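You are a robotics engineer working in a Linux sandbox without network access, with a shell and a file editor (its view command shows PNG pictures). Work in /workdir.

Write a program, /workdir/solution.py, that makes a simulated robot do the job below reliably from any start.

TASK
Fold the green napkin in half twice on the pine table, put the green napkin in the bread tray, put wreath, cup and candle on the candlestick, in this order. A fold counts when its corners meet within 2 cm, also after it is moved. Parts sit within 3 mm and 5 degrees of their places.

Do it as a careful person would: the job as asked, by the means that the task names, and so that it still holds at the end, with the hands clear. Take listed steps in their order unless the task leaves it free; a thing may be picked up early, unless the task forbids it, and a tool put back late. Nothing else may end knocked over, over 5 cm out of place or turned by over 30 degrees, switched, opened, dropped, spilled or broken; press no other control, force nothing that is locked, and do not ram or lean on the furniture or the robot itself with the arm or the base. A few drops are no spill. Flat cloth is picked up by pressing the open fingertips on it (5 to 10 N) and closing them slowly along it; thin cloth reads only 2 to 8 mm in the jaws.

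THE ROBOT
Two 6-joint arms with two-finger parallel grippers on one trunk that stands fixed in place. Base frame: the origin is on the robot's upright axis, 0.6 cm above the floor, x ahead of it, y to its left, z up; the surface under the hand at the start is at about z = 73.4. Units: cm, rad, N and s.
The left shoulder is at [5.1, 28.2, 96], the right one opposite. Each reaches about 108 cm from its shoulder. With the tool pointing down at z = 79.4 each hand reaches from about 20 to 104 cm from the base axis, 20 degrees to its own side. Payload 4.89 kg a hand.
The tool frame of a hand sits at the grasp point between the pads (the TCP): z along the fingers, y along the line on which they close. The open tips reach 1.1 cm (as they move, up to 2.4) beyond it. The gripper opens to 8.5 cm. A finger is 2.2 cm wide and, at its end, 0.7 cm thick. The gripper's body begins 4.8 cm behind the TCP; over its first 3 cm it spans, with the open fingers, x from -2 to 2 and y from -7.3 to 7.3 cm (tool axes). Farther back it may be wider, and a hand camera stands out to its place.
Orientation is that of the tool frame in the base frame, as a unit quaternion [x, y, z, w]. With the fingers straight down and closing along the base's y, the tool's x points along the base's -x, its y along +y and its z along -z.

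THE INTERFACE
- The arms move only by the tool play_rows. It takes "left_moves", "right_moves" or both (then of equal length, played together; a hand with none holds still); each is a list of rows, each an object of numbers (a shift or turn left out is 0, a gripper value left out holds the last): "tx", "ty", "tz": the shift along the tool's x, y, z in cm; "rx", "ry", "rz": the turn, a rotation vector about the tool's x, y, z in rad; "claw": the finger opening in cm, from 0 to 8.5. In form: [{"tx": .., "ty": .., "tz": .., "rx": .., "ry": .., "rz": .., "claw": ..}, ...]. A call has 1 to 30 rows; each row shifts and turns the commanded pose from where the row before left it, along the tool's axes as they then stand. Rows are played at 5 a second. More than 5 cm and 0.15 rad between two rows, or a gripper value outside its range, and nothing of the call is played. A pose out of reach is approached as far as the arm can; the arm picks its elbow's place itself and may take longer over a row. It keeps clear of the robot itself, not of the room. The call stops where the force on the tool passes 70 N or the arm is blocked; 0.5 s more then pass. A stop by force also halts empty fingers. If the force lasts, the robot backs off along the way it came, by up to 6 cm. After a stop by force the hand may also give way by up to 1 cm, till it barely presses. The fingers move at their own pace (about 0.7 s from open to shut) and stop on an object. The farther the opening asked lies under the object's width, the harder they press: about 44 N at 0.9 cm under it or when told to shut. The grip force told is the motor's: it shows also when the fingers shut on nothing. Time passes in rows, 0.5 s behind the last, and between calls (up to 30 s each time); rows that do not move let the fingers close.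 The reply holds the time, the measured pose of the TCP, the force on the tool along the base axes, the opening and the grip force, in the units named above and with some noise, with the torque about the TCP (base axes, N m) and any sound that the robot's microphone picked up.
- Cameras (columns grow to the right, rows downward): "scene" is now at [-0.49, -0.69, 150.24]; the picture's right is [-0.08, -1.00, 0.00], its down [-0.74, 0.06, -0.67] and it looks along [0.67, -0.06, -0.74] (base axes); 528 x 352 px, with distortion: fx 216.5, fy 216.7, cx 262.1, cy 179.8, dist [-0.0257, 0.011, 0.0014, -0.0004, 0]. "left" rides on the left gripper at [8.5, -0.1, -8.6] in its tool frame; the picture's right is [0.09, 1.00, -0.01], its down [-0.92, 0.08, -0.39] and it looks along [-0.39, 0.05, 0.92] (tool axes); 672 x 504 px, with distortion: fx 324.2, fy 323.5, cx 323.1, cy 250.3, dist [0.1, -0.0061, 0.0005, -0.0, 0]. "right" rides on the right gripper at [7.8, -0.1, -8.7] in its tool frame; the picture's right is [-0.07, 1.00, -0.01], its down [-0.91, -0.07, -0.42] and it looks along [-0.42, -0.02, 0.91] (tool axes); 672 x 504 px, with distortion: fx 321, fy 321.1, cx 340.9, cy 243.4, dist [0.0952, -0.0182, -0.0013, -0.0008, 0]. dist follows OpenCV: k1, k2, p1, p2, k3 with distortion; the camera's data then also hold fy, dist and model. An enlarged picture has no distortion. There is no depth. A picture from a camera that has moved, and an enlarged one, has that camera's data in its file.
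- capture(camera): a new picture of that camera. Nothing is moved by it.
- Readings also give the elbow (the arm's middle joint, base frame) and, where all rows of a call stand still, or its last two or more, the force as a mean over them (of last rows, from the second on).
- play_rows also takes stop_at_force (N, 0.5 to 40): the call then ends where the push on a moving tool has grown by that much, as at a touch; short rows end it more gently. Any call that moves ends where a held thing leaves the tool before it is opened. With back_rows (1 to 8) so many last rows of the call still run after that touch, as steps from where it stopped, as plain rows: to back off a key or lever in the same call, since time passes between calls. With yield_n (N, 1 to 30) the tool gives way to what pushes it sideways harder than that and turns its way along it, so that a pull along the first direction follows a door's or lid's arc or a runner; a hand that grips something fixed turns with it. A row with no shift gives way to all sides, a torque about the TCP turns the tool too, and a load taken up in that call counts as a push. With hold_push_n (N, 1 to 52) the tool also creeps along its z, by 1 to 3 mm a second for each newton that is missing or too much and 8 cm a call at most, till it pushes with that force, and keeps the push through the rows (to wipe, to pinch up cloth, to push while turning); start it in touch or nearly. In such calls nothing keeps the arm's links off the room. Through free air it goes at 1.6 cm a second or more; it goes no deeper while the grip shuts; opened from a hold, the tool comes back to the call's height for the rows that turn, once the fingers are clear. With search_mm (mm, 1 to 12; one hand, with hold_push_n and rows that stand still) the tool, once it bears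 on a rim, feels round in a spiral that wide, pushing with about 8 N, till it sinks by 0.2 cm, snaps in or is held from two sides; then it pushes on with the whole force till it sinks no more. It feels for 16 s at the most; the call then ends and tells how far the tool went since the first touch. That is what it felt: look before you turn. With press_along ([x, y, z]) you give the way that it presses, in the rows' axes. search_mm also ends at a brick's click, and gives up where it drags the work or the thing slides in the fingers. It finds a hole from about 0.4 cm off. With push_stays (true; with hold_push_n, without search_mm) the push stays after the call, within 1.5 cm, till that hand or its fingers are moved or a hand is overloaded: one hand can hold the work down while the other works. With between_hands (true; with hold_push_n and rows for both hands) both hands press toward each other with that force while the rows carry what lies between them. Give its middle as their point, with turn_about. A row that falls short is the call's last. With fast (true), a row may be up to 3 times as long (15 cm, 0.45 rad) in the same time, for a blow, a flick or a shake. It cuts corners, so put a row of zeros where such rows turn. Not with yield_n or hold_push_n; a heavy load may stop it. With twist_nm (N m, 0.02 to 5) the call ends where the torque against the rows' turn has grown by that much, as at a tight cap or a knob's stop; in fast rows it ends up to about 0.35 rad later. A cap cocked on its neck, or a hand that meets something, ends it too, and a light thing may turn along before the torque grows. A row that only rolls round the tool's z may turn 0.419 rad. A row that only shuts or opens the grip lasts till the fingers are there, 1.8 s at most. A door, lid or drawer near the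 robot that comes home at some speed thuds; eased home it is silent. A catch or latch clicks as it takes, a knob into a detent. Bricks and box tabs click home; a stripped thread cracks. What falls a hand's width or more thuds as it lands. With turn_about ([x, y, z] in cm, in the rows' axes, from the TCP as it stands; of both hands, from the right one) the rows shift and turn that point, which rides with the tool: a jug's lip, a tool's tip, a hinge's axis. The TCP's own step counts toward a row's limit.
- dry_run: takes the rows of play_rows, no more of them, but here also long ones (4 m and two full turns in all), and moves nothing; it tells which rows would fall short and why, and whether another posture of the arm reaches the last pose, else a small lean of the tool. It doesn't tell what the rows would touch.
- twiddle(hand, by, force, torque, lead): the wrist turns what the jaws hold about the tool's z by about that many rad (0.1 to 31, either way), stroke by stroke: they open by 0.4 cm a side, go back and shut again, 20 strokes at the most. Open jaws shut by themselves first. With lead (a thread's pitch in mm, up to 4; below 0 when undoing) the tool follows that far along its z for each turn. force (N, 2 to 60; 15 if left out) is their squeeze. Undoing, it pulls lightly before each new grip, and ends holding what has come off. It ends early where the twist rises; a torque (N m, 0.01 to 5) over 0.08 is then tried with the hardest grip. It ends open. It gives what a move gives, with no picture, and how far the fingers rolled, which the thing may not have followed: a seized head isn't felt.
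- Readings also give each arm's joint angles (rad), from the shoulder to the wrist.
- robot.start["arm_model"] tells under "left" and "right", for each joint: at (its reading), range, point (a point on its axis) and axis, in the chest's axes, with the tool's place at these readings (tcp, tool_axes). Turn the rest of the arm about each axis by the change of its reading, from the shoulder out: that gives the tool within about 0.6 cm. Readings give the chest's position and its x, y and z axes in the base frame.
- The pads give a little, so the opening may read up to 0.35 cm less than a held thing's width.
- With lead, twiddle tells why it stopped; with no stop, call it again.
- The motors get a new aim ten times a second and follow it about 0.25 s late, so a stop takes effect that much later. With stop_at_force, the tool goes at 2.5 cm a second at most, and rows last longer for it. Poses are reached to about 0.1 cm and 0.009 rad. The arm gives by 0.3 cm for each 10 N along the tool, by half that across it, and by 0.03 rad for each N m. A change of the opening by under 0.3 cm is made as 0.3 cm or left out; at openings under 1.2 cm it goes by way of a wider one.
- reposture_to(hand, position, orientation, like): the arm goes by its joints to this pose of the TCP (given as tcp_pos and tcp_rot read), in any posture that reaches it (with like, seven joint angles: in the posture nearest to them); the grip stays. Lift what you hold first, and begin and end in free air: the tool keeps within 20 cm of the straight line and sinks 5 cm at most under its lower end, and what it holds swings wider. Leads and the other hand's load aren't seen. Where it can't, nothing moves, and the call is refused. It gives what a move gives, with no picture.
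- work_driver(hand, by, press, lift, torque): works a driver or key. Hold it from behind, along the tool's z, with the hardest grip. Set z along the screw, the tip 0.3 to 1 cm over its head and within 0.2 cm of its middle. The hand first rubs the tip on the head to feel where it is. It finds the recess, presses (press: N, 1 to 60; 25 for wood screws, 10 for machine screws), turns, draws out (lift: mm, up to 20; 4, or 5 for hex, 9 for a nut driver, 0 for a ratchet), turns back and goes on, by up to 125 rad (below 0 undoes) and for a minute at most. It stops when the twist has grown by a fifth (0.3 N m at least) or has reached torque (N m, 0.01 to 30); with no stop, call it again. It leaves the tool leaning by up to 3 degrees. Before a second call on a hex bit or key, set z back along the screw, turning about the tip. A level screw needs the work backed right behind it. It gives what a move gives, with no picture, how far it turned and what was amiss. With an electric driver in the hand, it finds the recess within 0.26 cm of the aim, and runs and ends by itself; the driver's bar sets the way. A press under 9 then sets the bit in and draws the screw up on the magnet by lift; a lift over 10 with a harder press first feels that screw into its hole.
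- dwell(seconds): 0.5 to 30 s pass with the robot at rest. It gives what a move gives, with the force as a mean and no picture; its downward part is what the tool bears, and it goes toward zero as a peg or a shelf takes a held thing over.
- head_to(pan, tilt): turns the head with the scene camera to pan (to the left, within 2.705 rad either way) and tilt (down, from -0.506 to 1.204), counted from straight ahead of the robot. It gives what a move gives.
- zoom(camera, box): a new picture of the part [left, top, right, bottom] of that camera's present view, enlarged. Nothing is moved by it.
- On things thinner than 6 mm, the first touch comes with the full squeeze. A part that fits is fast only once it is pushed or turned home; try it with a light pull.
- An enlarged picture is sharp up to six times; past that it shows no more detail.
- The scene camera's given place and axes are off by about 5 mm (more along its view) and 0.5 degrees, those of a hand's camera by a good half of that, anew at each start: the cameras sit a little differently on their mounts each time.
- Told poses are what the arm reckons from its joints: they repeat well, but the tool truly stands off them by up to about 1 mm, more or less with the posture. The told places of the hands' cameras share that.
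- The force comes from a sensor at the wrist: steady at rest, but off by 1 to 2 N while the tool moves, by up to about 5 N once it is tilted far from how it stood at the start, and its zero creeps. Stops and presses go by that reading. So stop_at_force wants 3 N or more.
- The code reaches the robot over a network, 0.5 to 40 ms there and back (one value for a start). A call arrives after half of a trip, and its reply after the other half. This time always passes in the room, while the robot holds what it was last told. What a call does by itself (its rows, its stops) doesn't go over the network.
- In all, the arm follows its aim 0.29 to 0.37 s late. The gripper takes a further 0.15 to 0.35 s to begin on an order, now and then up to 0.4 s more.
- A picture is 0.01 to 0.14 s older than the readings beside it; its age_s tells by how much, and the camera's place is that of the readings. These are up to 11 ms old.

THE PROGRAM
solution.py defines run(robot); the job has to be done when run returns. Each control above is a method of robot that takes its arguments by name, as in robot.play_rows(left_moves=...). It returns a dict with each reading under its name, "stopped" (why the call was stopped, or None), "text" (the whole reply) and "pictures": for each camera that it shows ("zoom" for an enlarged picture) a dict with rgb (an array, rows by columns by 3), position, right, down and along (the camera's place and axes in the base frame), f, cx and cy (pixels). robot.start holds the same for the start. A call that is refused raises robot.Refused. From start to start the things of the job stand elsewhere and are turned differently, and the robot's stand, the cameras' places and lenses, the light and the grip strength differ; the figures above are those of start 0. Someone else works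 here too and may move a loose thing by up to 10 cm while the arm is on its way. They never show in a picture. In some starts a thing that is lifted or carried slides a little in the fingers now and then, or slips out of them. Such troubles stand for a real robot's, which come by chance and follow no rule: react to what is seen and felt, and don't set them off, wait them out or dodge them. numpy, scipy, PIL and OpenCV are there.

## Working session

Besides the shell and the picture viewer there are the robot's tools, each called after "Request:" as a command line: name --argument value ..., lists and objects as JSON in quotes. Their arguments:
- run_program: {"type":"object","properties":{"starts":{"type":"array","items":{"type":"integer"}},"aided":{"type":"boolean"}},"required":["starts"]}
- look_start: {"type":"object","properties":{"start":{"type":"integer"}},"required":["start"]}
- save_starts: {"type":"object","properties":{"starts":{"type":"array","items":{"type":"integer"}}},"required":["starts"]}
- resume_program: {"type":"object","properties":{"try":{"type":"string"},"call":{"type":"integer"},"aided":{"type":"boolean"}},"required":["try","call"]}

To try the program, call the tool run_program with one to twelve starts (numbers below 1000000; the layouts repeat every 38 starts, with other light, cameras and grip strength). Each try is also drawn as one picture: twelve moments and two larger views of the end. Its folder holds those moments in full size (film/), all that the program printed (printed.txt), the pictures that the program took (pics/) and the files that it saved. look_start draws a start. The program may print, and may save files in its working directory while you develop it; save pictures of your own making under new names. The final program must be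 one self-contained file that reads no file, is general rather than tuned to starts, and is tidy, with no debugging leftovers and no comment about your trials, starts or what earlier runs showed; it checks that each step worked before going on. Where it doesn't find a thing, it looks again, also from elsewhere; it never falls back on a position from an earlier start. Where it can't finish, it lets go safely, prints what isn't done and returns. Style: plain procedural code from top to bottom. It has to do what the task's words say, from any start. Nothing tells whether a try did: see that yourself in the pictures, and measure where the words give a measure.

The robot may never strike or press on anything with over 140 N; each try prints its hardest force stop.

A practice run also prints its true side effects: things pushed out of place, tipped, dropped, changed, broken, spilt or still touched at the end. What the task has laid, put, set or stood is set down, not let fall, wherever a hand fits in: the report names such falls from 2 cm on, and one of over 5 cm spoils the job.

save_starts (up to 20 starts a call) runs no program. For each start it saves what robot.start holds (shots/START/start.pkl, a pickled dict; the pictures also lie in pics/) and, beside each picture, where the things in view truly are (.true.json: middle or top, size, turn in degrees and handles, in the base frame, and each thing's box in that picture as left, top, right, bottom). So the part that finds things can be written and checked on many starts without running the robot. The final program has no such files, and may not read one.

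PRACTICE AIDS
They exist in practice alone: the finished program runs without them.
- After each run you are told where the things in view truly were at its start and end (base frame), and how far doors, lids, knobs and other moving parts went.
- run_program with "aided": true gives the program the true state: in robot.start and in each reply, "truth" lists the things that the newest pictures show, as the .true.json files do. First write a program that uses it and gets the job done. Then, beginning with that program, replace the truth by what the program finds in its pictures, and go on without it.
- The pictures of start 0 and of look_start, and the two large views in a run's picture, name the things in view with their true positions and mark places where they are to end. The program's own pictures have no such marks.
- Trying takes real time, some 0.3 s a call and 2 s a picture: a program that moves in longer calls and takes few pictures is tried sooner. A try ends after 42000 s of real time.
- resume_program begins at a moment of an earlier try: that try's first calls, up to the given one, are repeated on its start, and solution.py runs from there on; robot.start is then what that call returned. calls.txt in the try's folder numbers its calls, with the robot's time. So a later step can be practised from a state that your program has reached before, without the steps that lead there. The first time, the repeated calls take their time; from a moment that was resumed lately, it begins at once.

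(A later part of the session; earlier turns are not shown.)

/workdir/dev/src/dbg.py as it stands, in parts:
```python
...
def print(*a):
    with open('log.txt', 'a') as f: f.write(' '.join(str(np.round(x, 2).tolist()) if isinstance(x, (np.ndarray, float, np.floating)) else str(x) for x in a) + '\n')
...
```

View /workdir/dev/v.png

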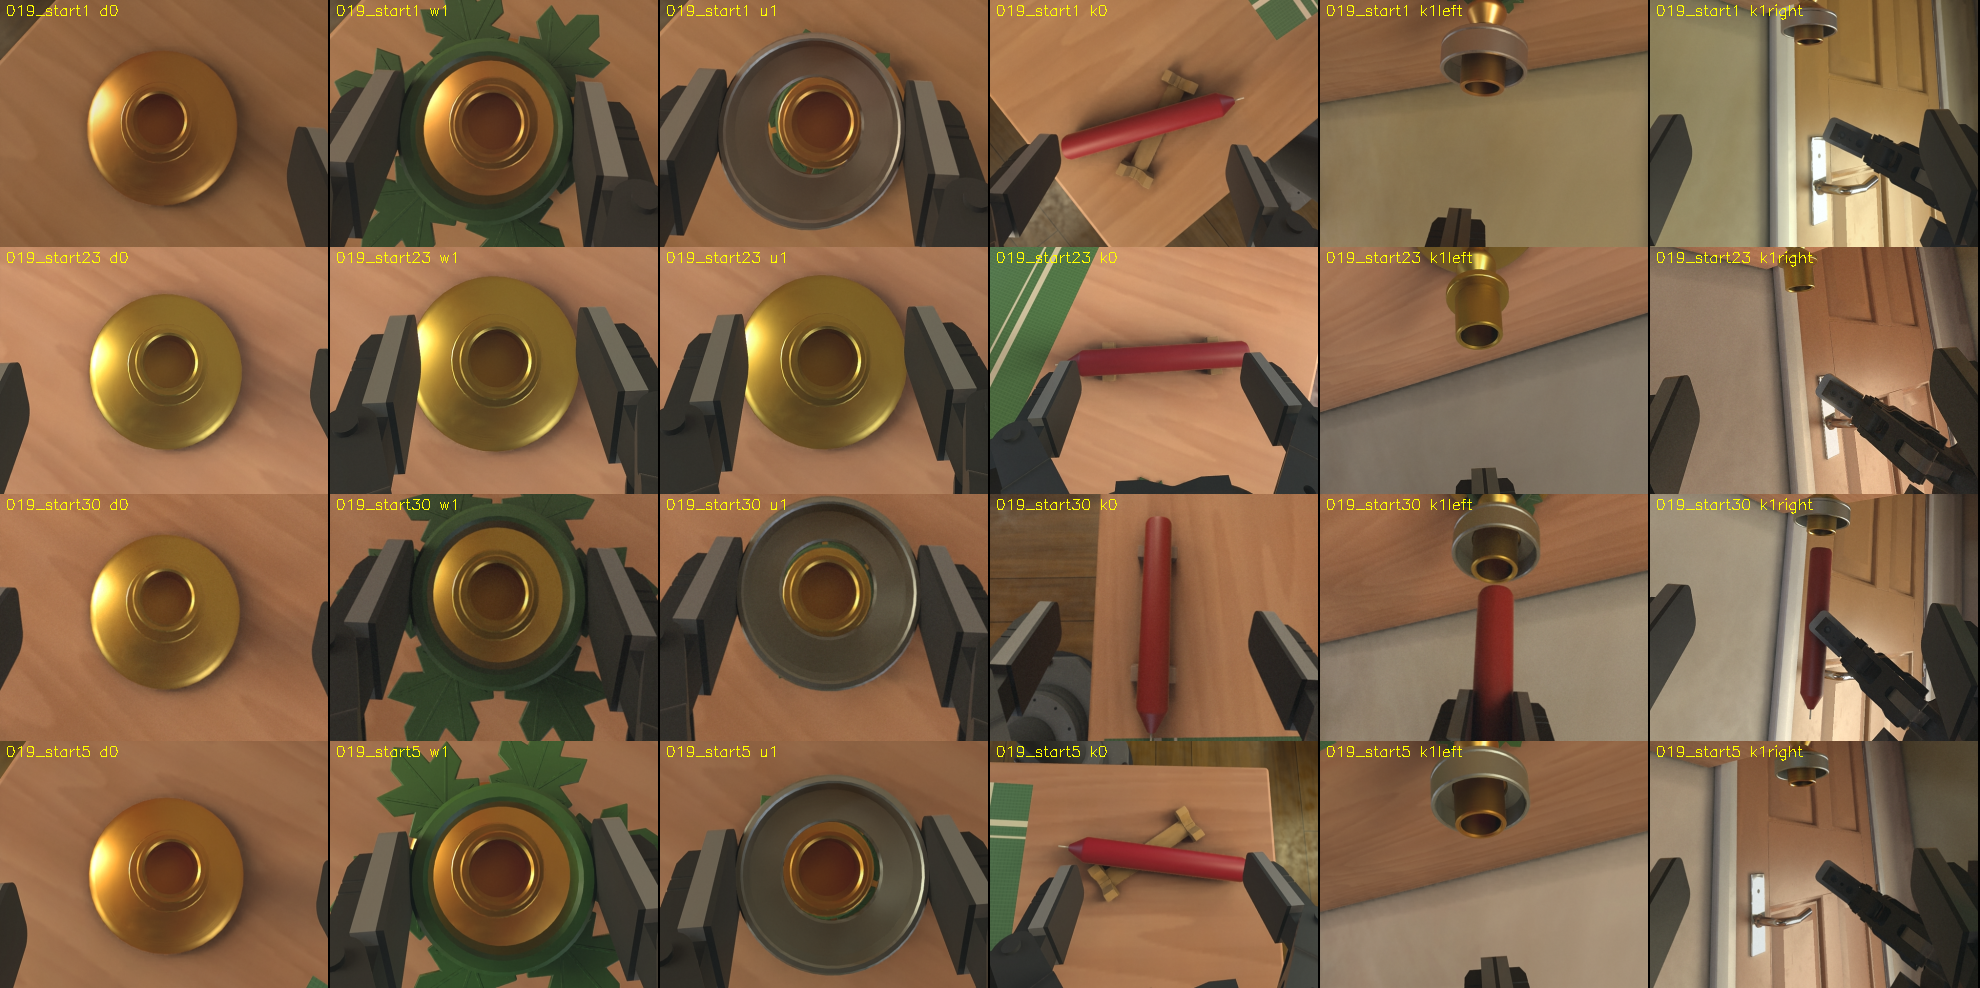

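```bash
cd /workdir; ls; ls dev dev/src; cat dev/src/00_head.py dev/src/10_motion.py dev/src/20_pictures.py dev/src/dbg.py
```

```text
dev
pics
runs
shots
solution.py
start0
dev:
all.txt
c1.py
e1.py
e10.py
e11.py
e12.py
e13.py
e14.py
e2.py
e3.py
e4.py
e5.py
e6.py
e7.py
e8.py
e9.py
lib0.py
lib1.py
logs.sh
m0.png
m12.png
m24.png
m36.png
mont.py
mont2.py
p1.py
src
tr.py
v.png

dev/src:
00_head.py
10_motion.py
20_pictures.py
dbg.py
"""Folds the napkin twice, lays it in the tray, and puts wreath, cup and candle on the candlestick.

Lengths are in cm and angles in rad. Places are given in the table frame: its origin lies on the
near edge of the table top, x points across the table away from the robot, y to the left, z up.
"""
from types import SimpleNamespace

import cv2
import numpy as np
from scipy import ndimage
from scipy.optimize import least_squares, minimize
from scipy.spatial.transform import Rotation

HANDS = ("left", "right")
SIDE = {"left": 1, "right": -1}
UP = np.array([0.0, 0.0, 1.0])
DOWN = np.diag([-1.0, 1.0, -1.0])   # tool axes with the fingers straight down
CLEAR = 16.0                        # height at which a hand passes over everything on the table


# ---------------------------------------------------------------- geometry

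def turn_x(angle):
    return Rotation.from_rotvec([angle, 0, 0]).as_matrix()


def turn_y(angle):
    return Rotation.from_rotvec([0, angle, 0]).as_matrix()


def turn_z(angle):
    return Rotation.from_rotvec([0, 0, angle]).as_matrix()


def along(angle):
    """The level unit vector with this heading."""
    return np.stack([np.cos(angle), np.sin(angle), 0 * angle], axis=-1)


def heading_of(vector):
    return float(np.arctan2(vector[1], vector[0]))


def wrap(angle, period=2 * np.pi):
    return (angle + period / 2) % period - period / 2


def at_height(point, z):
    return np.array([point[0], point[1], z], float)


def lean_and_yaw(axes):
    """Tool axes as a lean from straight down (two numbers) and a yaw."""
    pivot = np.cross(UP, -axes[:, 2])
    sine = np.linalg.norm(pivot)
    lean = pivot / max(sine, 1e-9) * np.arctan2(sine, -axes[2, 2])
    level = Rotation.from_rotvec(-lean).as_matrix() @ axes @ DOWN
    return np.array([lean[0], lean[1], heading_of(level[:, 0])])


def between(start, end, share):
    """A pose on the way between two others. The yaw never passes the wrist's stop."""
    a, b = lean_and_yaw(start[1]), lean_and_yaw(end[1])
    lean_x, lean_y, yaw = a + share * (b - a)
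    axes = Rotation.from_rotvec([lean_x, lean_y, 0]).as_matrix() @ turn_z(yaw) @ DOWN
    return start[0] + share * (end[0] - start[0]), axes


def tip_reach(opening):
    return float(np.interp(opening, [0, 2, 4, 6, 8.5], [2.46, 2.47, 2.31, 1.95, 1.15]))


def tips_at(point, axes, opening=0.0):
    """The tool pose that has the middle between the fingertips at this point."""
    return np.asarray(point, float) - axes[:, 2] * tip_reach(opening), axes


# ---------------------------------------------------------------- moving

def pose(job, hand):
    """The tool's place and axes in the table frame."""
    axes = Rotation.from_quat(job.now[hand + "_tcp_rot"]).as_matrix()
    return (job.now[hand + "_tcp_pos"] - job.origin) @ job.axes, job.axes.T @ axes


def gap(job, hand):
    return job.now[hand + "_finger_gap"]


def rows_through(start, poses, claws):
    rows = []
    for goal, claw in zip(poses, claws):
        shift = (goal[0] - start[0]) @ start[1]
        turn = Rotation.from_matrix(start[1].T @ goal[1]).as_rotvec()
        row = dict(zip(("tx", "ty", "tz", "rx", "ry", "rz"), map(float, [*shift, *turn])))
        if claw is not None:
            row["claw"] = float(claw)
        rows.append(row)
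        start = goal
    return rows


def play(job, rows, **options):
    """Plays rows for one or both hands. Returns why they ended early, or None."""
    for first in range(0, len(next(iter(rows.values()))), 30):
        moves = {hand + "_moves": some[first:first + 30] for hand, some in rows.items()}
        job.now = job.robot.play_rows(**moves, **options)
        if job.now["stopped"]:
            return job.now["stopped"]
        if "out of reach" in job.now["text"]:
            return "out of reach"
    return None


def follow(job, paths, claws=None, **options):
    """Takes each hand through its list of poses, one row for each."""
    rows = {}
    for hand, poses in paths.items():
        openings = claws if isinstance(claws, list) else [claws] * len(poses)
        rows[hand] = rows_through(pose(job, hand), poses, openings)
    return play(job, rows, **options)


def move(job, goals, step=4.5, claw=None, **options):
    """Takes each hand straight to its goal pose."""
    count = 1
    for hand, goal in goals.items():
        way = [between(pose(job, hand), goal, k / 8) for k in range(9)]
        turn = 8 * max(Rotation.from_matrix(a[1].T @ b[1]).magnitude() for a, b in zip(way, way[1:]))
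        length = np.linalg.norm(way[-1][0] - way[0][0])
        count = max(count, int(np.ceil(length / step)), int(np.ceil(turn / 0.14)))
    paths = {hand: [between(pose(job, hand), goal, (k + 1) / count) for k in range(count)]
             for hand, goal in goals.items()}
    return follow(job, paths, claw, **options)


def shift(job, hands, by, **options):
    return move(job, {hand: (pose(job, hand)[0] + by, pose(job, hand)[1]) for hand in hands}, **options)


def in_reach(job, paths):
    """Whether the hands could go through these poses from where they are."""
    moves = {}
    for hand, poses in paths.items():
        way = [pose(job, hand)]
        for goal in poses:
            way += [between(way[-1], goal, share) for share in (1 / 3, 2 / 3, 1)]
        moves[hand + "_moves"] = rows_through(way[0], way[1:], [None] * len(way))
    return "fall short" not in job.robot.dry_run(**moves)["text"]


def park(job, hands=HANDS):
    """Raises the hands out of the scene camera's view of the table."""
    low = [hand for hand in hands if pose(job, hand)[0][2] < CLEAR - 4]
    if low:
        move(job, {hand: (at_height(pose(job, hand)[0], CLEAR), pose(job, hand)[1]) for hand in low})
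    goals = {}
    for hand in hands:
        place = (np.array([52.0, 27.0 * SIDE[hand], 0]) - job.origin) @ job.axes
        yaw = np.clip(lean_and_yaw(pose(job, hand)[1])[2], -2.2, 2.2)
        goals[hand] = at_height(place, 45), turn_z(yaw) @ DOWN
    move(job, goals)


# ---------------------------------------------------------------- pictures

def camera_pose(job, picture):
    """A picture's viewpoint and axes (right, down, along) in the table frame, with the mount's error taken out."""
    axes = np.column_stack([picture["right"], picture["down"], picture["along"]])
    error, mount = job.mount_error[picture["camera"]], picture["mount"]
    place = picture["position"] + mount @ error[:3]
    axes = Rotation.from_rotvec(mount @ error[3:]).as_matrix() @ axes
    return (place - job.origin) @ job.axes, job.axes.T @ axes


def project(job, picture, points):
    """Pixel columns and rows of points in the table frame; far outside for points out of view."""
    place, axes = camera_pose(job, picture)
    seen = (points - place) @ axes
    depth = np.maximum(seen[..., 2], 1e-3)
    x, y = np.clip(seen[..., 0] / depth, -1.7, 1.7), np.clip(seen[..., 1] / depth, -1.7, 1.7)
    k1, k2, p1, p2, k3 = picture.get("dist", np.zeros(5))
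    r2 = x * x + y * y
    gain = 1 + r2 * (k1 + r2 * (k2 + r2 * k3))
    x, y = x * gain + 2 * p1 * x * y + p2 * (r2 + 2 * x * x), y * gain + 2 * p2 * x * y + p1 * (r2 + 2 * y * y)
    return picture["cx"] + picture["f"] * x, picture["cy"] + picture.get("fy", picture["f"]) * y


def colours(job, picture, points):
    """The colours at a two-dimensional array of points; NaN outside the picture."""
    u, v = project(job, picture, points)
    return cv2.remap(picture["rgb"].astype(np.float32), u.astype(np.float32), v.astype(np.float32),
                     cv2.INTER_LINEAR, borderMode=cv2.BORDER_CONSTANT, borderValue=(np.nan,) * 3)


def look(job, camera, points=None):
    """A new picture, enlarged on the given points if there are any."""
    whole = job.robot.capture(camera=camera)["pictures"][camera]
    extra = {"camera": camera, "mount": np.column_stack([whole["right"], whole["down"], whole["along"]])}
    whole = {**whole, **extra}
    if points is None:
        return whole
    u, v = project(job, whole, points)
    height, width = whole["rgb"].shape[:2]
    box = np.clip([u.min(), v.min(), u.max() + 1, v.max() + 1], 0, [width, height] * 2).astype(int)
    if min(box[2:] - box[:2]) < 16:
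        return whole
    return {**job.robot.zoom(camera=camera, box=box.tolist())["pictures"]["zoom"], **extra}


def circle(centre, radius, count=24):
    return centre + radius * along(np.arange(count) * 2 * np.pi / count)



# ---- development aids
import pickle
def print(*a):
    with open('log.txt', 'a') as f: f.write(' '.join(str(np.round(x, 2).tolist()) if isinstance(x, (np.ndarray, float, np.floating)) else str(x) for x in a) + '\n')
TRUTH = {}
def truth(job, name, fresh=True):
    if fresh:
        for t in job.robot.capture(camera='scene').get('truth', []): TRUTH[t['name'] + ('_top' if 'top' in t else '')] = t
    return TRUTH.get(name)
def tc(job, name, fresh=True):
    return (np.array(truth(job, name, fresh)['centre']) - job.origin) @ job.axes
def keep(job, name, pic):
    pickle.dump({'pic': pic, 'truth': dict(TRUTH), 'origin': job.origin, 'axes': job.axes, 'mount_error': job.mount_error, 'now': {k: v for k, v in job.now.items() if k.startswith(('left_', 'right_', 'time'))}}, open(name + '.pkl', 'wb'))
    return pic
_play = play
def play(job, rows, **options):
    why = _play(job, rows, **options)
    if why and 'as was asked' not in why: print('  t', job.now['time'], 'ENDED', why[:80], [l[:200] for l in job.now['text'].split('\n') if 'out of reach' in l])
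    return why
```

```bash
cd /workdir/dev; cat p1.py; cat tr.py; cat logs.sh; cat mont2.py
```

```text
def slant(heading, lean=0.67):
    return turn_z(heading) @ turn_y(-lean) @ turn_z(np.pi) @ DOWN

def run(robot):
    job = SimpleNamespace(robot=robot, now=robot.start, origin=np.array([0, 0, 73.4]), axes=np.eye(3), mount_error={c: np.zeros(6) for c in ('scene',) + HANDS})
    park(job); job.now = robot.head_to(pan=0, tilt=0.85)
    tb = truth(job, 'pine table_top'); job.axes = turn_z(np.radians(tb['yaw'] + 180)); O = np.array(tb['top']) - 35 * job.axes[:, 0]; job.origin = O - job.axes[:, 1] * (O @ job.axes[:, 1])
    area = np.array([[x, y, 0] for x in (-8, 66) for y in (-68, 62)], float)
    keep(job, 's0', look(job, 'scene', area))
    c = tc(job, 'green napkin'); keep(job, 's1', look(job, 'scene', circle(c, 31)))
    for i, (x, y, z, yaw, lx, ly) in enumerate([(-6, 18, 24, 0.5, 0, 0), (2, 19, 15, -0.8, 0.5, 0), (-8, 20, 15, -2.5, 0, -0.6), (-14, 14, 7, -1.57, 0, 0)]):
        move(job, {h: tips_at(c + [x, y * SIDE[h], z], turn_y(ly) @ turn_x(-lx * SIDE[h]) @ turn_z(yaw * SIDE[h]) @ DOWN) for h in HANDS})
        truth(job, '')
        for h in HANDS: keep(job, 'c%d%s' % (i, h[0]), look(job, h))
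    for h in HANDS:
        move(job, {h: tips_at(c + [-14, 14 * SIDE[h], 1], pose(job, h)[1], 5)}, claw=5, step=2)
        shift(job, [h], -2 * UP, step=0.2, stop_at_force=4); print('touch', pose(job, h)[0][2] - tip_reach(5))
    park(job); h = 'left'
    stick = tc(job, 'brass candlestick'); size = TRUTH['brass candlestick']['size'][0]; top = at_height(stick, size)
    keep(job, 's2', look(job, 'scene', area))
    for hs in (0.6, -0.6, 0.35, -0.35, 1.0):
        if in_reach(job, {h: [tips_at(at_height(stick, z), slant(hs)) for z in (15, 1.5)]}): break
    Rs = slant(hs)
    move(job, {h: tips_at(top + 4 * UP, Rs)}, claw=8.5)
    top = at_height(tc(job, 'brass candlestick'), size); keep(job, 'd0', look(job, h, circle(top, 5)))
    for name, tag, width, z, seat in [('leaf wreath', 'w', 5.3, 1.15, 1.0), ('drip cup', 'u', 5.5, 0.95, 7.4)]:
        width *= size / 9.8
        p = at_height(tc(job, name), 0)
        for hp in np.sign(hs) * np.array([0.6, 1.0, 1.4, 1.9]):
            if in_reach(job, {h: [tips_at(at_height(p, z), slant(hp)) for z in (15, 1)]}): break
        R = slant(hp)
        move(job, {h: tips_at(p + 13 * UP, R)}, claw=8.5); move(job, {h: tips_at(p + 5 * UP, R)})
        p = at_height(tc(job, name), 0); keep(job, tag + '0', look(job, h, circle(p, 7)))
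        move(job, {h: tips_at(p + z * UP + 0.7 * along(hp), R, width)}, claw=7, step=1)
        follow(job, {h: [pose(job, h)] * 3}, width - 0.6)
        print(tag, 'head', hs, hp, 'gap', gap(job, h), job.now['left_grasp_force'], job.now['left_wrist_force'], 'size', size)
        shift(job, [h], (size + 2.5) * UP, step=3)
        top = at_height(tc(job, 'brass candlestick'), size)
        move(job, {h: tips_at(top + (z + 2) * UP + 0.7 * along(hs), Rs, width)})
        print('  over', tc(job, name) - top, TRUTH[name]['tilt'], 'gap', gap(job, h)); keep(job, tag + '1', look(job, h, circle(top + 3 * UP, 3.5)))
        move(job, {h: tips_at(top + (z + 0.3) * UP + 0.7 * along(hs), Rs, width)})
        shift(job, [h], -(size + 0.3 - seat + 0.8) * UP, step=0.35, stop_at_force=4)
        low = pose(job, h)[0][2] + Rs[2, 2] * tip_reach(width) - z; print('  stop at', low, low / size)
        if low > seat + 0.8:
            play(job, {h: [{}] * 3}, hold_push_n=8, search_mm=5, press_along=(-UP @ Rs).tolist())
            print('  search', [l[:260] for l in job.now['text'].split('\n') if 'touch' in l or 'spiral' in l or 'search' in l], pose(job, h)[0][2] + Rs[2, 2] * tip_reach(width) - z)
        follow(job, {h: [pose(job, h)] * 3}, 7.5)
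        shift(job, [h], 1.5 * UP, step=1); shift(job, [h], (size + 5 - pose(job, h)[0][2]) * UP)
        print('  end', tc(job, name) - at_height(tc(job, 'brass candlestick', False), 0), TRUTH[name]['tilt'], 'stick moved', tc(job, 'brass candlestick', False)[:2] - top[:2])
        keep(job, tag + '2', look(job, h, circle(top, 5)))
    name = 'red candle'; p = tc(job, name); hp = np.radians(TRUTH[name]['yaw']) - heading_of(job.axes[:, 0])
    for lean in (0.67, 0.45, 0.2, 0):
        if in_reach(job, {h: [tips_at(at_height(p, z), slant(hp, lean)) for z in (15, 1)]}): break
    R = slant(hp, lean)
    move(job, {h: tips_at(at_height(p, 14), R)}, claw=8.5); move(job, {h: tips_at(at_height(p, 7), R)})
    p = tc(job, name); keep(job, 'k0', look(job, h, circle(p, 10)))
    move(job, {h: tips_at(at_height(p, 0.7 + 1.1 * np.sin(lean)) + 0.8 * lean / 0.67 * along(hp), R, 2)}, claw=3.8, step=1)
    follow(job, {h: [pose(job, h)] * 3}, 0)
    print('k head', hp, 'lean', lean, 'gap', gap(job, h), job.now['left_grasp_force'], job.now['left_wrist_force'])
    q, R = pose(job, h); L = TRUTH[name]['size'][2]; foot = (p + L / 2 * along(hp) - q) @ R
    shift(job, [h], 12 * UP, step=3)
    Rk = turn_z(-0.5) @ turn_y(lean - np.pi / 2) @ DOWN
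    view = heading_of(top - (np.array([6, -42, 0]) - job.origin) @ job.axes) + 0.25
    move(job, {h: (top + 3 * UP - 8 * along(-0.5) - Rk @ foot, Rk), 'right': tips_at(top + 7 * UP - 17 * along(view), turn_z(view) @ turn_y(-0.9) @ DOWN)})
    move(job, {'right': pose(job, 'right')}, claw=8.5)
    move(job, {h: (top + 1.5 * UP - Rk @ foot, Rk)})
    print('  over', tc(job, name) - top - L / 2 * UP, TRUTH[name]['tilt'], 'gap', gap(job, h))
    for cam in ('left', 'right', 'scene'): keep(job, 'k1' + cam, look(job, cam, np.vstack([circle(top - 3 * UP, 3), circle(top + (9 if cam == 'left' else 17) * UP, 3)])))
    shift(job, [h], -1.2 * UP); shift(job, [h], -3.5 * UP, step=0.25, stop_at_force=4)
    depth = lambda: size - (pose(job, h)[0] + Rk @ foot)[2]
    print('  stop at', depth())
    play(job, {h: [{}] * 3}, hold_push_n=15, press_along=(-UP @ Rk).tolist(), **({'search_mm': 5} if depth() < 0.8 else {}))
    print('  push', [l[:260] for l in job.now['text'].split('\n') if 'touch' in l or 'spiral' in l or 'search' in l], depth(), job.now['left_wrist_force'])
    follow(job, {h: [pose(job, h)] * 3}, 6)
    shift(job, [h], -9 * along(-0.5) + 3 * UP, step=2)
    print('  end', tc(job, name) - at_height(tc(job, 'brass candlestick', False), size + L / 2), TRUTH[name]['tilt'], 't', job.now['time'])
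    keep(job, 'k2', look(job, 'right', np.vstack([circle(top - size * UP, 6), circle(top + 14 * UP, 3)])))
import json,pickle
def truth(s):
    out={}
    for c in ['scene','left','right']:
        for t in json.load(open(f'/workdir/shots/{s}/pics/000_{c}.true.json'))['things']:
            n=t['name']+('_top' if 'top' in t else '')
            out.setdefault(n,t)
    return out
def start(s): return pickle.load(open(f'/workdir/shots/{s}/start.pkl','rb'))
for d in $(ls -d /workdir/runs/* | tail -$1); do echo "== $(basename $d)"; cat $d/log.txt; done
import sys,pickle,cv2,numpy as np,glob,os
# usage: mont2.py nruns width names...
n=int(sys.argv[1]); W=int(sys.argv[2]); H=W*3//4
ds=sorted(glob.glob('/workdir/runs/*'))[-n:]
rows=[]
for d in ds:
    ims=[]
    for f in [f for n in sys.argv[3:] for f in sorted(glob.glob(d+'/'+n+'.pkl'))]:
        p=pickle.load(open(f,'rb'))['pic']; im=p['rgb']
        pass
        k=min(W/im.shape[1],H/im.shape[0]); im=cv2.resize(im,None,fx=k,fy=k,interpolation=cv2.INTER_AREA); o=np.zeros((H,W,3),np.uint8); o[:im.shape[0],:im.shape[1]]=im[:H,:W]
        cv2.putText(o,os.path.basename(d)+' '+os.path.basename(f)[:-4],(5,15),0,0.5,(255,255,0),1); ims.append(o)
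    rows.append(ims)
m=max(map(len,rows))
flat=[i for r in rows for i in r+[np.zeros((H,W,3),np.uint8)]*(m-len(r))]
per=max(1,2000//W)
per=per//m*m if m<=per else per
per=min(per,len(flat))
while len(flat)%per: flat.append(flat[0]*0)
cv2.imwrite('/workdir/dev/v.png',np.vstack([np.hstack(flat[i:i+per]) for i in range(0,len(flat),per)])[:,:,::-1])
```

```bash
cd /workdir/dev; cat lib0.py lib1.py c1.py e12.py e14.py
```

```text
import pickle, json
import numpy as np
import cv2
from scipy.spatial.transform import Rotation as Rot

DOWN = np.diag([-1.0, 1.0, -1.0])
S = {}

def rz(a): return Rot.from_rotvec([0, 0, a]).as_matrix()
def ry(a): return Rot.from_rotvec([0, a, 0]).as_matrix()
def rx(a): return Rot.from_rotvec([a, 0, 0]).as_matrix()

def note(r):
    if 'left_tcp_pos' in r: S['r'] = r
    if 'truth' in r:
        for t in (r['truth']['things'] if isinstance(r['truth'], dict) else r['truth']):
            S.setdefault('T', {})[t['name'] + ('_top' if 'top' in t else '')] = t
    return r

def pose(h):
    r = S['r']
    return np.array(r[h + '_tcp_pos'], float), Rot.from_quat(r[h + '_tcp_rot']).as_matrix()

def rows_for(p, R, path):
    out = []
    for q, Q, c in path:
        t = R.T @ (q - p); w = Rot.from_matrix(R.T @ Q).as_rotvec()
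        row = dict(zip(['tx', 'ty', 'tz', 'rx', 'ry', 'rz'], [float(v) for v in (*t, *w)]))
        if c is not None: row['claw'] = float(c)
        out.append(row); p, R = q, Q
    return out

def play(robot, paths, **kw):
    rows = {h: rows_for(*pose(h), path) for h, path in paths.items()}
    n = len(next(iter(rows.values())))
    for i in range(0, n, 30):
        r = note(robot.play_rows(**{h + '_moves': v[i:i + 30] for h, v in rows.items()}, **kw))
        if r['stopped']:
            (print('stopped:', r['stopped'][:70]) if 'as was asked' not in r['stopped'] else 0); break
    return r

def line(p, R, q, Q, n, c=None):
    w = Rot.from_matrix(R.T @ Q).as_rotvec()
    return [(p + (q - p) * k / n, R @ Rot.from_rotvec(w * k / n).as_matrix(), c) for k in range(1, n + 1)]

def move(robot, goals, step=4.5, turn=0.14, claw=None, **kw):
    n = 1
    for h, (q, Q) in goals.items():
        p, R = pose(h)
        n = max(n, int(np.ceil(np.linalg.norm(np.array(q) - p) / step)), int(np.ceil(Rot.from_matrix(R.T @ Q).magnitude() / turn)))
    return play(robot, {h: line(*pose(h), np.array(q, float), Q, n, claw) for h, (q, Q) in goals.items()}, **kw)

def snap(robot, cam, name, box=None):
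    r = robot.capture(camera=cam) if box is None else robot.zoom(camera=cam, box=box)
    if 'left_tcp_pos' in r: note(r)
    p = r['pictures'][cam if box is None else 'zoom']
    pickle.dump({'pic': p, 'truth': r.get('truth'), 'r': {k: v for k, v in S['r'].items() if k.startswith(('left_', 'right_'))}}, open(name + '.pkl', 'wb'))
    return p

def show(tag, hs=('left', 'right')):
    r = S['r']
    for h in hs:
        print(tag, 't', r['time'], h, r[h + '_tcp_pos'], 'F', r[h + '_wrist_force'], 'M', r[h + '_moment'], 'gap', r[h + '_finger_gap'], r[h + '_grasp_force'])

def zoom_at(robot, cam, pt, half, name):
    p = robot.capture(camera=cam)['pictures'][cam]
    v = np.array(pt) - p['position']; d = v @ p['along']
    u = p['cx'] + p['f'] * (v @ p['right']) / d; w = p['cy'] + p['f'] * (v @ p['down']) / d
    s = half * p['f'] / d
    H, W = p['rgb'].shape[:2]
    return snap(robot, cam, name, [int(max(0, u - s * 4 / 3)), int(max(0, w - s)), int(min(W, u + s * 4 / 3)), int(min(H, w + s))])


LAY=[[70.9, -5.0], [61.0, -8.6], [56.6, -6.2], [63.4, -2.4], [62.1, -0.1], [53.4, 5.3], [60.6, -7.3], [69.4, 1.2], [60.2, -3.7], [59.6, 4.9], [63.7, 0.3], [57.2, -4.5], [64.5, 8.7], [77.2, 5.5], [64.3, 5.0], [65.1, -1.2], [69.9, -9.0], [62.5, -3.6], [64.2, -1.8], [71.9, -10.3], [58.7, 8.0], [53.4, 6.7], [69.6, -4.9], [69.9, -6.3], [59.3, 2.8], [60.9, 0.0], [72.8, 15.9], [61.3, -5.6], [66.6, 4.6], [73.0, -4.9], [50.6, 8.1], [62.3, -12.4], [58.7, -5.6], [58.6, -10.3], [71.6, 2.3], [68.0, -6.0], [69.2, 2.9], [63.1, -9.3]]

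def layout():
    return int(np.argmin(np.linalg.norm(np.array(LAY) - S['T']['green napkin']['centre'][:2], axis=1)))

def reach(w):
    return float(np.interp(w, [0, 2, 4, 6, 8.5], [2.46, 2.47, 2.31, 1.95, 1.15]))

def nap(robot, tag):
    note(robot.capture(camera='scene'))
    t = S['T']['green napkin']
    print(tag, 'own', t['own_corners'], 'top', t['top_z'], 'open', t['lies_open'], {k: v for k, v in t.items() if k not in ('name', 'own_corners', 'top_z', 'lies_open', 'corners', 'centre')})
    return np.array(t['own_corners'])

def print(*a):
    with open('log.txt', 'a') as f: f.write(' '.join(str(x) for x in a) + '\n')

def unit(v):
    v = np.array(v, float); return v / np.linalg.norm(v)

def tipgoal(pt, R, w=0):
    return np.array(pt, float) - R[:, 2] * reach(w), R

def split(R):
    """A tool orientation as a lean (rotation vector) and a yaw."""
    z = -R[:, 2]
    axis = np.cross([0, 0, 1.0], z); s = np.linalg.norm(axis)
    lean = axis / s * np.arctan2(s, z[2]) if s > 1e-9 else np.zeros(3)
    M = Rot.from_rotvec(-lean).as_matrix() @ R @ DOWN
    return np.array([lean[0], lean[1], np.arctan2(M[1, 0], M[0, 0])])

def join(v):
    return Rot.from_rotvec([v[0], v[1], 0]).as_matrix() @ rz(v[2]) @ DOWN

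def move(robot, goals, step=4.5, turn=0.135, claw=None, **kw):
    n = 1
    for h, (q, Q) in goals.items():
        p, R = pose(h); a, b = split(R), split(Q)
        ang = max(Rot.from_matrix(join(a + (b - a) * k / 8).T @ join(a + (b - a) * (k + 1) / 8)).magnitude() for k in range(8)) * 8
        n = max(n, int(np.ceil(np.linalg.norm(np.array(q) - p) / step)), int(np.ceil(ang / turn)))
    paths = {}
    for h, (q, Q) in goals.items():
        p, R = pose(h); a, b = split(R), split(Q)
        paths[h] = [(p + (np.array(q) - p) * k / n, join(a + (b - a) * k / n), claw) for k in range(1, n + 1)]
    return play(robot, paths, **kw)

def play(robot, paths, **kw):
    rows = {h: rows_for(*pose(h), path) for h, path in paths.items()}
    n = len(next(iter(rows.values())))
    for i in range(0, n, 30):
        r = note(robot.play_rows(**{h + '_moves': v[i:i + 30] for h, v in rows.items()}, **kw))
        if 'out of reach' in r['text']:
            print('SHORT', [l[:230] for l in r['text'].split('\n') if 'out of reach' in l]); break
        if r['stopped']:
            (print('stopped:', r['stopped'][:70]) if 'as was asked' not in r['stopped'] else 0); break
    return r

def reachable(robot, ways, tell=False):
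    """ways: list of {hand: (pos, R)}"""
    rows = {}
    for h in ways[0]:
        p, R = pose(h); path = []
        for g in ways:
            q, Q = g[h]; a, b = split(R), split(Q)
            if abs(a[2] - b[2]) > 1.5: path.append(((p + q) / 2, join((a + b) / 2), None))
            path.append((q, Q, None)); p, R = q, Q
        rows[h + '_moves'] = rows_for(*pose(h), path)
    t = robot.dry_run(**rows)['text']
    ok = 'fall short' not in t
    if tell and not ok: print('dry', t[:260])
    return ok

H = ('left', 'right'); SG = {'left': 1, 'right': -1}
ang = lambda v: np.arctan2(v[1], v[0])
wrap = lambda a: (a + np.pi) % (2 * np.pi) - np.pi
def W(x, y, z): return S['O'] + S['F'] @ [x, y, z]
def napl(robot, tag=None):
    note(robot.capture(camera='scene')); t = S['T']['green napkin']
    C = (np.array(t['own_corners']) - S['O']) @ S['F']
    S['B'] = ((np.array(t['corners']) - S['O']) @ S['F'])[:, :2]
    if tag: print('%-8s' % tag, ' '.join('%.1f,%.1f,%.1f' % tuple(c) for c in C), 'top %.1f' % (t['top_z'] - S['O'][2]), t['lies_open'], 'box %.1f %.1f' % tuple(np.linalg.norm(S['B'][1:3] - S['B'][:2], axis=1)), 'gaps', S['r']['left_finger_gap'], S['r']['right_finger_gap'])
    return C

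def setup(robot):
    note(robot.start); note(robot.capture(camera='scene'))
    if 'r' not in S: note(robot.dwell(seconds=0.5))
    tb = S['T']['pine table_top']
    a0 = np.radians(tb['yaw'] + 180); F = S['F'] = rz(a0); O = np.array(tb['top']) - 35 * F[:, 0]; S['O'] = O - F[:, 1] * (O @ F[:, 1])

def drag(robot, pts, yaw, w, pivot, turn, shift, zc=0.1, force=4.5):
    F = S['F']; pivot = np.array([*pivot, 0]); shift = np.array([*shift, 0])
    def at(h, f, z): return tipgoal(W(*(pivot + shift * f + rz(turn * f) @ ([*pts[h], 0] - pivot) + [0, 0, z])), F @ rz(yaw[h] + turn * f) @ DOWN, w)
    move(robot, {h: at(h, 0, 6) for h in pts}, claw=w)
    move(robot, {h: at(h, 0, zc) for h in pts}, step=1.2)
    n = int(np.clip(max(abs(turn) / 0.06, np.linalg.norm(shift) / 1.0), 4, 28))
    r = note(robot.play_rows(**{h + '_moves': [{}] + rows_for(*at(h, 0, 0), [(*at(h, k / n, 0), None) for k in range(1, n + 1)]) for h in pts}, hold_push_n=force))
    if 'short' in r['text'] or r['stopped']: print([l for l in r['text'].split('\n') if 'short' in l or 'stop' in l])
    move(robot, {h: (pose(h)[0] + [0, 0, 8], pose(h)[1]) for h in pts})

def hem(h, x, y, z, th, sk, w=0, side=1):
    P = S['F'] @ ry(-th)
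    R = P @ rx(SG[h] * sk) @ rz(-SG[h] * np.pi / 2) @ DOWN
    return W(x, y, z) + P[:, 2] * 0.9 * abs(np.sin(sk)) - R[:, 2] * reach(w) + side * P[:, 0] * w / 2, R

TH = 0.65
def skews(robot, Y, base):
    sk = {}
    for h in Y:
        for s in base + np.arange(0, 0.71, 0.1):
            sk[h] = s
            if reachable(robot, [{h: hem(h, x, Y[h], z, TH, s, 8)} for x, z in [(-3.6, 6), (-3.6, -2.9)]]): break
    print('sk', {h: round(float(s), 2) for h, s in sk.items()})
    return sk

def scoop(robot, Y, sk):
    at = lambda x, z, w: {h: hem(h, x, Y[h], z, TH, sk[h], w) for h in Y}
    move(robot, at(-3.4, 6, 8), claw=8)
    move(robot, at(-3.4, -2.7, 8), step=2.5)
    move(robot, at(-0.6, -2.7, 8), step=1)
    move(robot, at(-0.6, 0.5, 8), step=0.7)
    play(robot, {h: [(*at(-0.6 + 0.1 * k, 0.5, 8 - k)[h], 8 - k) for k in (1, 2, 3, 4, 5, 6, 8, 8, 8, 8)] for h in Y})
    return napl(robot, 'closed')

def fold(robot, Y, sk, target, tag, zt):
    scoop(robot, Y, sk)
    move(robot, {h: hem(h, 0, Y[h] + SG[h] * V['spread'], 16, 0.3, sk[h]) for h in H}, step=1.5)
    zoom_at(robot, 'scene', W(0, Y['right'] + 10, 13), 10, tag + '0')
    C0 = napl(robot); G = target(C0); A = V['apex']; bulge = V['bulge']; zt = V['zt']
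    for te in np.arange(V['te'], 0.01, 0.1):
        if reachable(robot, [{h: hem(h, G[h][0] + dx, G[h][1], z, te, sk[h]) for h in H} for dx, z in [(0, 1), (4, 2)]]): break
    move(robot, {h: hem(h, G[h][0] - 17.5, G[h][1], A, 0, sk[h]) for h in H}, step=1.5)
    def pt(f):
        a = f * np.pi / 2
        return -17.5 + 17.5 * (f + bulge * (np.sin(a) - f)), zt + (A - zt) * (1 - f + bulge * (np.cos(a) - 1 + f))
    play(robot, {h: [(*hem(h, G[h][0] + pt(f)[0], G[h][1], pt(f)[1], te * min(1, 1.5 * f), sk[h]), None) for f in np.linspace(0, 1, 21)[1:]] for h in H})
    C = napl(robot)
    print('err', (C[:2, 0] - C[[3, 2], 0]).round(1), 'box', np.ptp(S['B'][:, 0]).round(1), 'moved', (C - C0)[2, 0].round(1))
    for d in V['pull']:
        for h in H: G[h][0] += d
        move(robot, {h: hem(h, G[h][0], G[h][1], zt, te, sk[h]) for h in H}, step=V['speed'])
        C = napl(robot)
        print('err', (C[:2, 0] - C[[3, 2], 0]).round(1), 'box', np.ptp(S['B'][:, 0]).round(1), 'moved', (C - C0)[2, 0].round(1))
    w = V['w']
    play(robot, {h: [(*hem(h, G[h][0] + dx, G[h][1], zt + dz, te, sk[h], f * w, -1), w) for dx, dz, f in [(0, 0, 0.5), (0, 0, 1), (0, 0, 1), (0, 0, 1), (0.5, 0, 1), (1.2, 0, 1), (2, 0, 1), (3, 0.2, 1), (4, 1, 1)]] for h in H})
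    move(robot, {h: hem(h, G[h][0] + 3, G[h][1], 8, te / 2, sk[h]) for h in H})
    return napl(robot, 'open')

OV = 2.0
def fold1(robot):
    C = napl(robot)[:, :2]
    m = (C[0] + C[1]) / 2; t = wrap(np.pi / 2 - ang(C[0] - C[1]))
    drag(robot, {'left': C[0] + [6, -6], 'right': C[1] + [6, 6]}, {'left': -1, 'right': 1}, 5, m, t, [-OV - m[0], C[:, 1].mean() - m[1]])
    C = napl(robot)
    Y = {'left': C[0][1] - V['grip'], 'right': C[1][1] + V['grip']}
    return fold(robot, Y, skews(robot, Y, 0), lambda C: {'left': C[3][:2] + [-2.1, V['spread'] - V['grip']], 'right': C[2][:2] + [-2.1, V['grip'] - V['spread']]}, 'a', 0.9)

def turn(robot):
    C = napl(robot)[:, :2]
    far = (C[2] + C[3]) / 2; mid = far - [9.3, 0]
    t = wrap(np.pi - ang(C[3] - C[2]))
    drag(robot, {'left': far + [-7, 13], 'right': far + [-7, -13]}, {'left': -np.pi / 2, 'right': 0.5}, 6, mid, t, [20 - OV - mid[0], 0], 0.25)
    return napl(robot, 'turned')

def fold2(robot):
    C = napl(robot)[:, :2]
    ye = (C[0][1] + C[3][1]) / 2
    move(robot, {h: hem(h, 2, ye - 9 + SG[h] * 16, 12, 0.3, 0) for h in H})
    zoom_at(robot, 'scene', W(18, ye - 9, 0), 25, 'b')
    Y = {'left': ye - 2.3, 'right': ye - 15.5}
    def target(C):
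        c = (C[1] + C[2])[:2] / 2
        return {'left': c + [-2.1, -2.1], 'right': c + [-2.1, -15.4]}
    return fold(robot, Y, skews(robot, Y, -0.15), target, 'c', 1.1)

def corner(h, c, x, z, th, yaw, w=0, side=1):
    P = S['F'] @ rz(yaw) @ ry(-th)
    R = P @ rz(-SG[h] * np.pi / 2) @ DOWN
    return W(*(np.array([*c, 0]) + rz(yaw) @ [x, 0, z])) - R[:, 2] * reach(w) + side * P[:, 0] * w / 2, R

def carry(robot):
    h = 'right'
    C = napl(robot)[:, :2]; c = C.mean(0); m = S['B'].mean(0); d = unit(m - c)
    move(robot, {'left': hem('left', 10, m[1] + 32, 20, 0, 0)})
    t = wrap(-ang(d))
    drag(robot, {h: c + 9.5 * d}, {h: np.pi / 2 - t}, 7, m, t, [np.linalg.norm(m - c) - 3.0 - m[0], 0], 0.5)
    C = napl(robot, 'corner'); c = [0, C[:, 1].mean()]
    at = lambda x, z, w: {h: corner(h, c, x, z, TH, 0, w)}
    move(robot, at(-4.4, 6, 8), claw=8); zoom_at(robot, 'scene', W(10, c[1], 0), 16, 'd')
    move(robot, at(-4.4, -3.4, 8), step=2.5)
    move(robot, at(-0.6, -3.4, 8), step=1)
    move(robot, at(-0.6, 0.5, 8), step=0.7)
    play(robot, {h: [(*at(-0.6 + 0.1 * k, 0.5, 8 - k)[h], 8 - k) for k in (1, 2, 3, 4, 5, 6, 8, 8, 8, 8)]})
    napl(robot, 'closed')
    move(robot, {h: corner(h, c, 8, 30, 0.2, 0)}, step=2)
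    napl(robot, 'hang')
    tr = S['T']['bread tray']; tc = ((np.array(tr['centre']) - S['O']) @ S['F'])[:2]
    yaw = (np.radians(tr['yaw']) - ang(S['F'][:, 0]) + np.pi / 4) % (np.pi / 2) - np.pi / 2
    move(robot, {h: corner(h, tc, 14, 30, 0.1, yaw)}, step=2.5); robot.dwell(seconds=1)
    zoom_at(robot, 'scene', W(*tc, 14), 26, 'e')
    move(robot, {h: corner(h, tc, 14, 26, 0.1, yaw)}, step=1.5)
    move(robot, {h: corner(h, tc, -8.5, 4.5, 0.55, yaw)}, step=1.5)
    move(robot, {h: corner(h, tc, -10.5, 1.6, 0.55, yaw)}, step=0.8)
    napl(robot, 'laid'); show('laid', [h])
    play(robot, {h: [(*corner(h, tc, -10.5 - dx, 1.6 + dz, 0.55, yaw, w), 1.5) for dx, dz, w in [(0, 0, 0.7), (0, 0, 1.5), (0, 0, 1.5), (0.5, 0, 1.5), (1.2, 0, 1.5), (2, 0.2, 1.5), (3, 0.8, 1.5), (4, 2, 1.5), (5, 5, 1.5)]]})
    move(robot, {h: corner(h, tc, -25, 20, 0, yaw)})
    napl(robot, 'done'); print('off centre', (S['B'].mean(0) - tc).round(1))
    move(robot, {h: corner(h, [10, tc[1] + 35], 0, 30, 0, 0)})
    zoom_at(robot, 'scene', W(*tc, 0), 18, 'f')

V = {}
def run(robot):
    setup(robot)
    V.update({10: dict(apex=18.7, grip=2.0), 19: dict(apex=19.7, grip=2.0), 4: dict(apex=19.2, grip=1.2)}[layout()]); print(V)
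    fold1(robot); turn(robot); fold2(robot); carry(robot)

V = dict(apex=12, bulge=1.0, grip=2.0, spread=0.3, te=-0.7, zt=1.1, w=1.5, pull=[], speed=1)
def run(robot):
    setup(robot)
    v = {10: dict(pull=[3, 3]), 4: dict(pull=[4.5, 4.5], speed=4.6), 8: dict(apex=10, pull=[3], spread=0), 17: dict(apex=17, bulge=0.5, pull=[3], spread=0)}[layout()]
    V.update(v); print(v)
    C = fold1(robot); print('ERR', (C[:2] - C[[3, 2]])[:, :2].round(1).tolist())
    move(robot, {h: hem(h, C[2][0] - 10, C[:, 1].mean() + SG[h] * 22, 8.5, 0, -1.0) for h in H})
    for h in H: zoom_at(robot, h, W(C[2][0] - 10, C[:, 1].mean() + SG[h] * 20, 0), 8.5, 'b' + h)
```

```bash
cd /workdir/dev; ls ../runs | tail -8; python3 mont2.py 4 660 s0 s1 c0l; nproc; free -g; python3 -c "import cv2,scipy,numpy;print(cv2.__version__,scipy.__version__,numpy.__version__)"
```

```text
018_start10
018_start17
018_start4
018_start8
019_start1
019_start23
019_start30
019_start5
2
               total        used        free      shared  buff/cache   available
Mem:               3           0           3           0           0           3
Swap:              0           0           0
4.12.0 1.16.1 2.3.5
```

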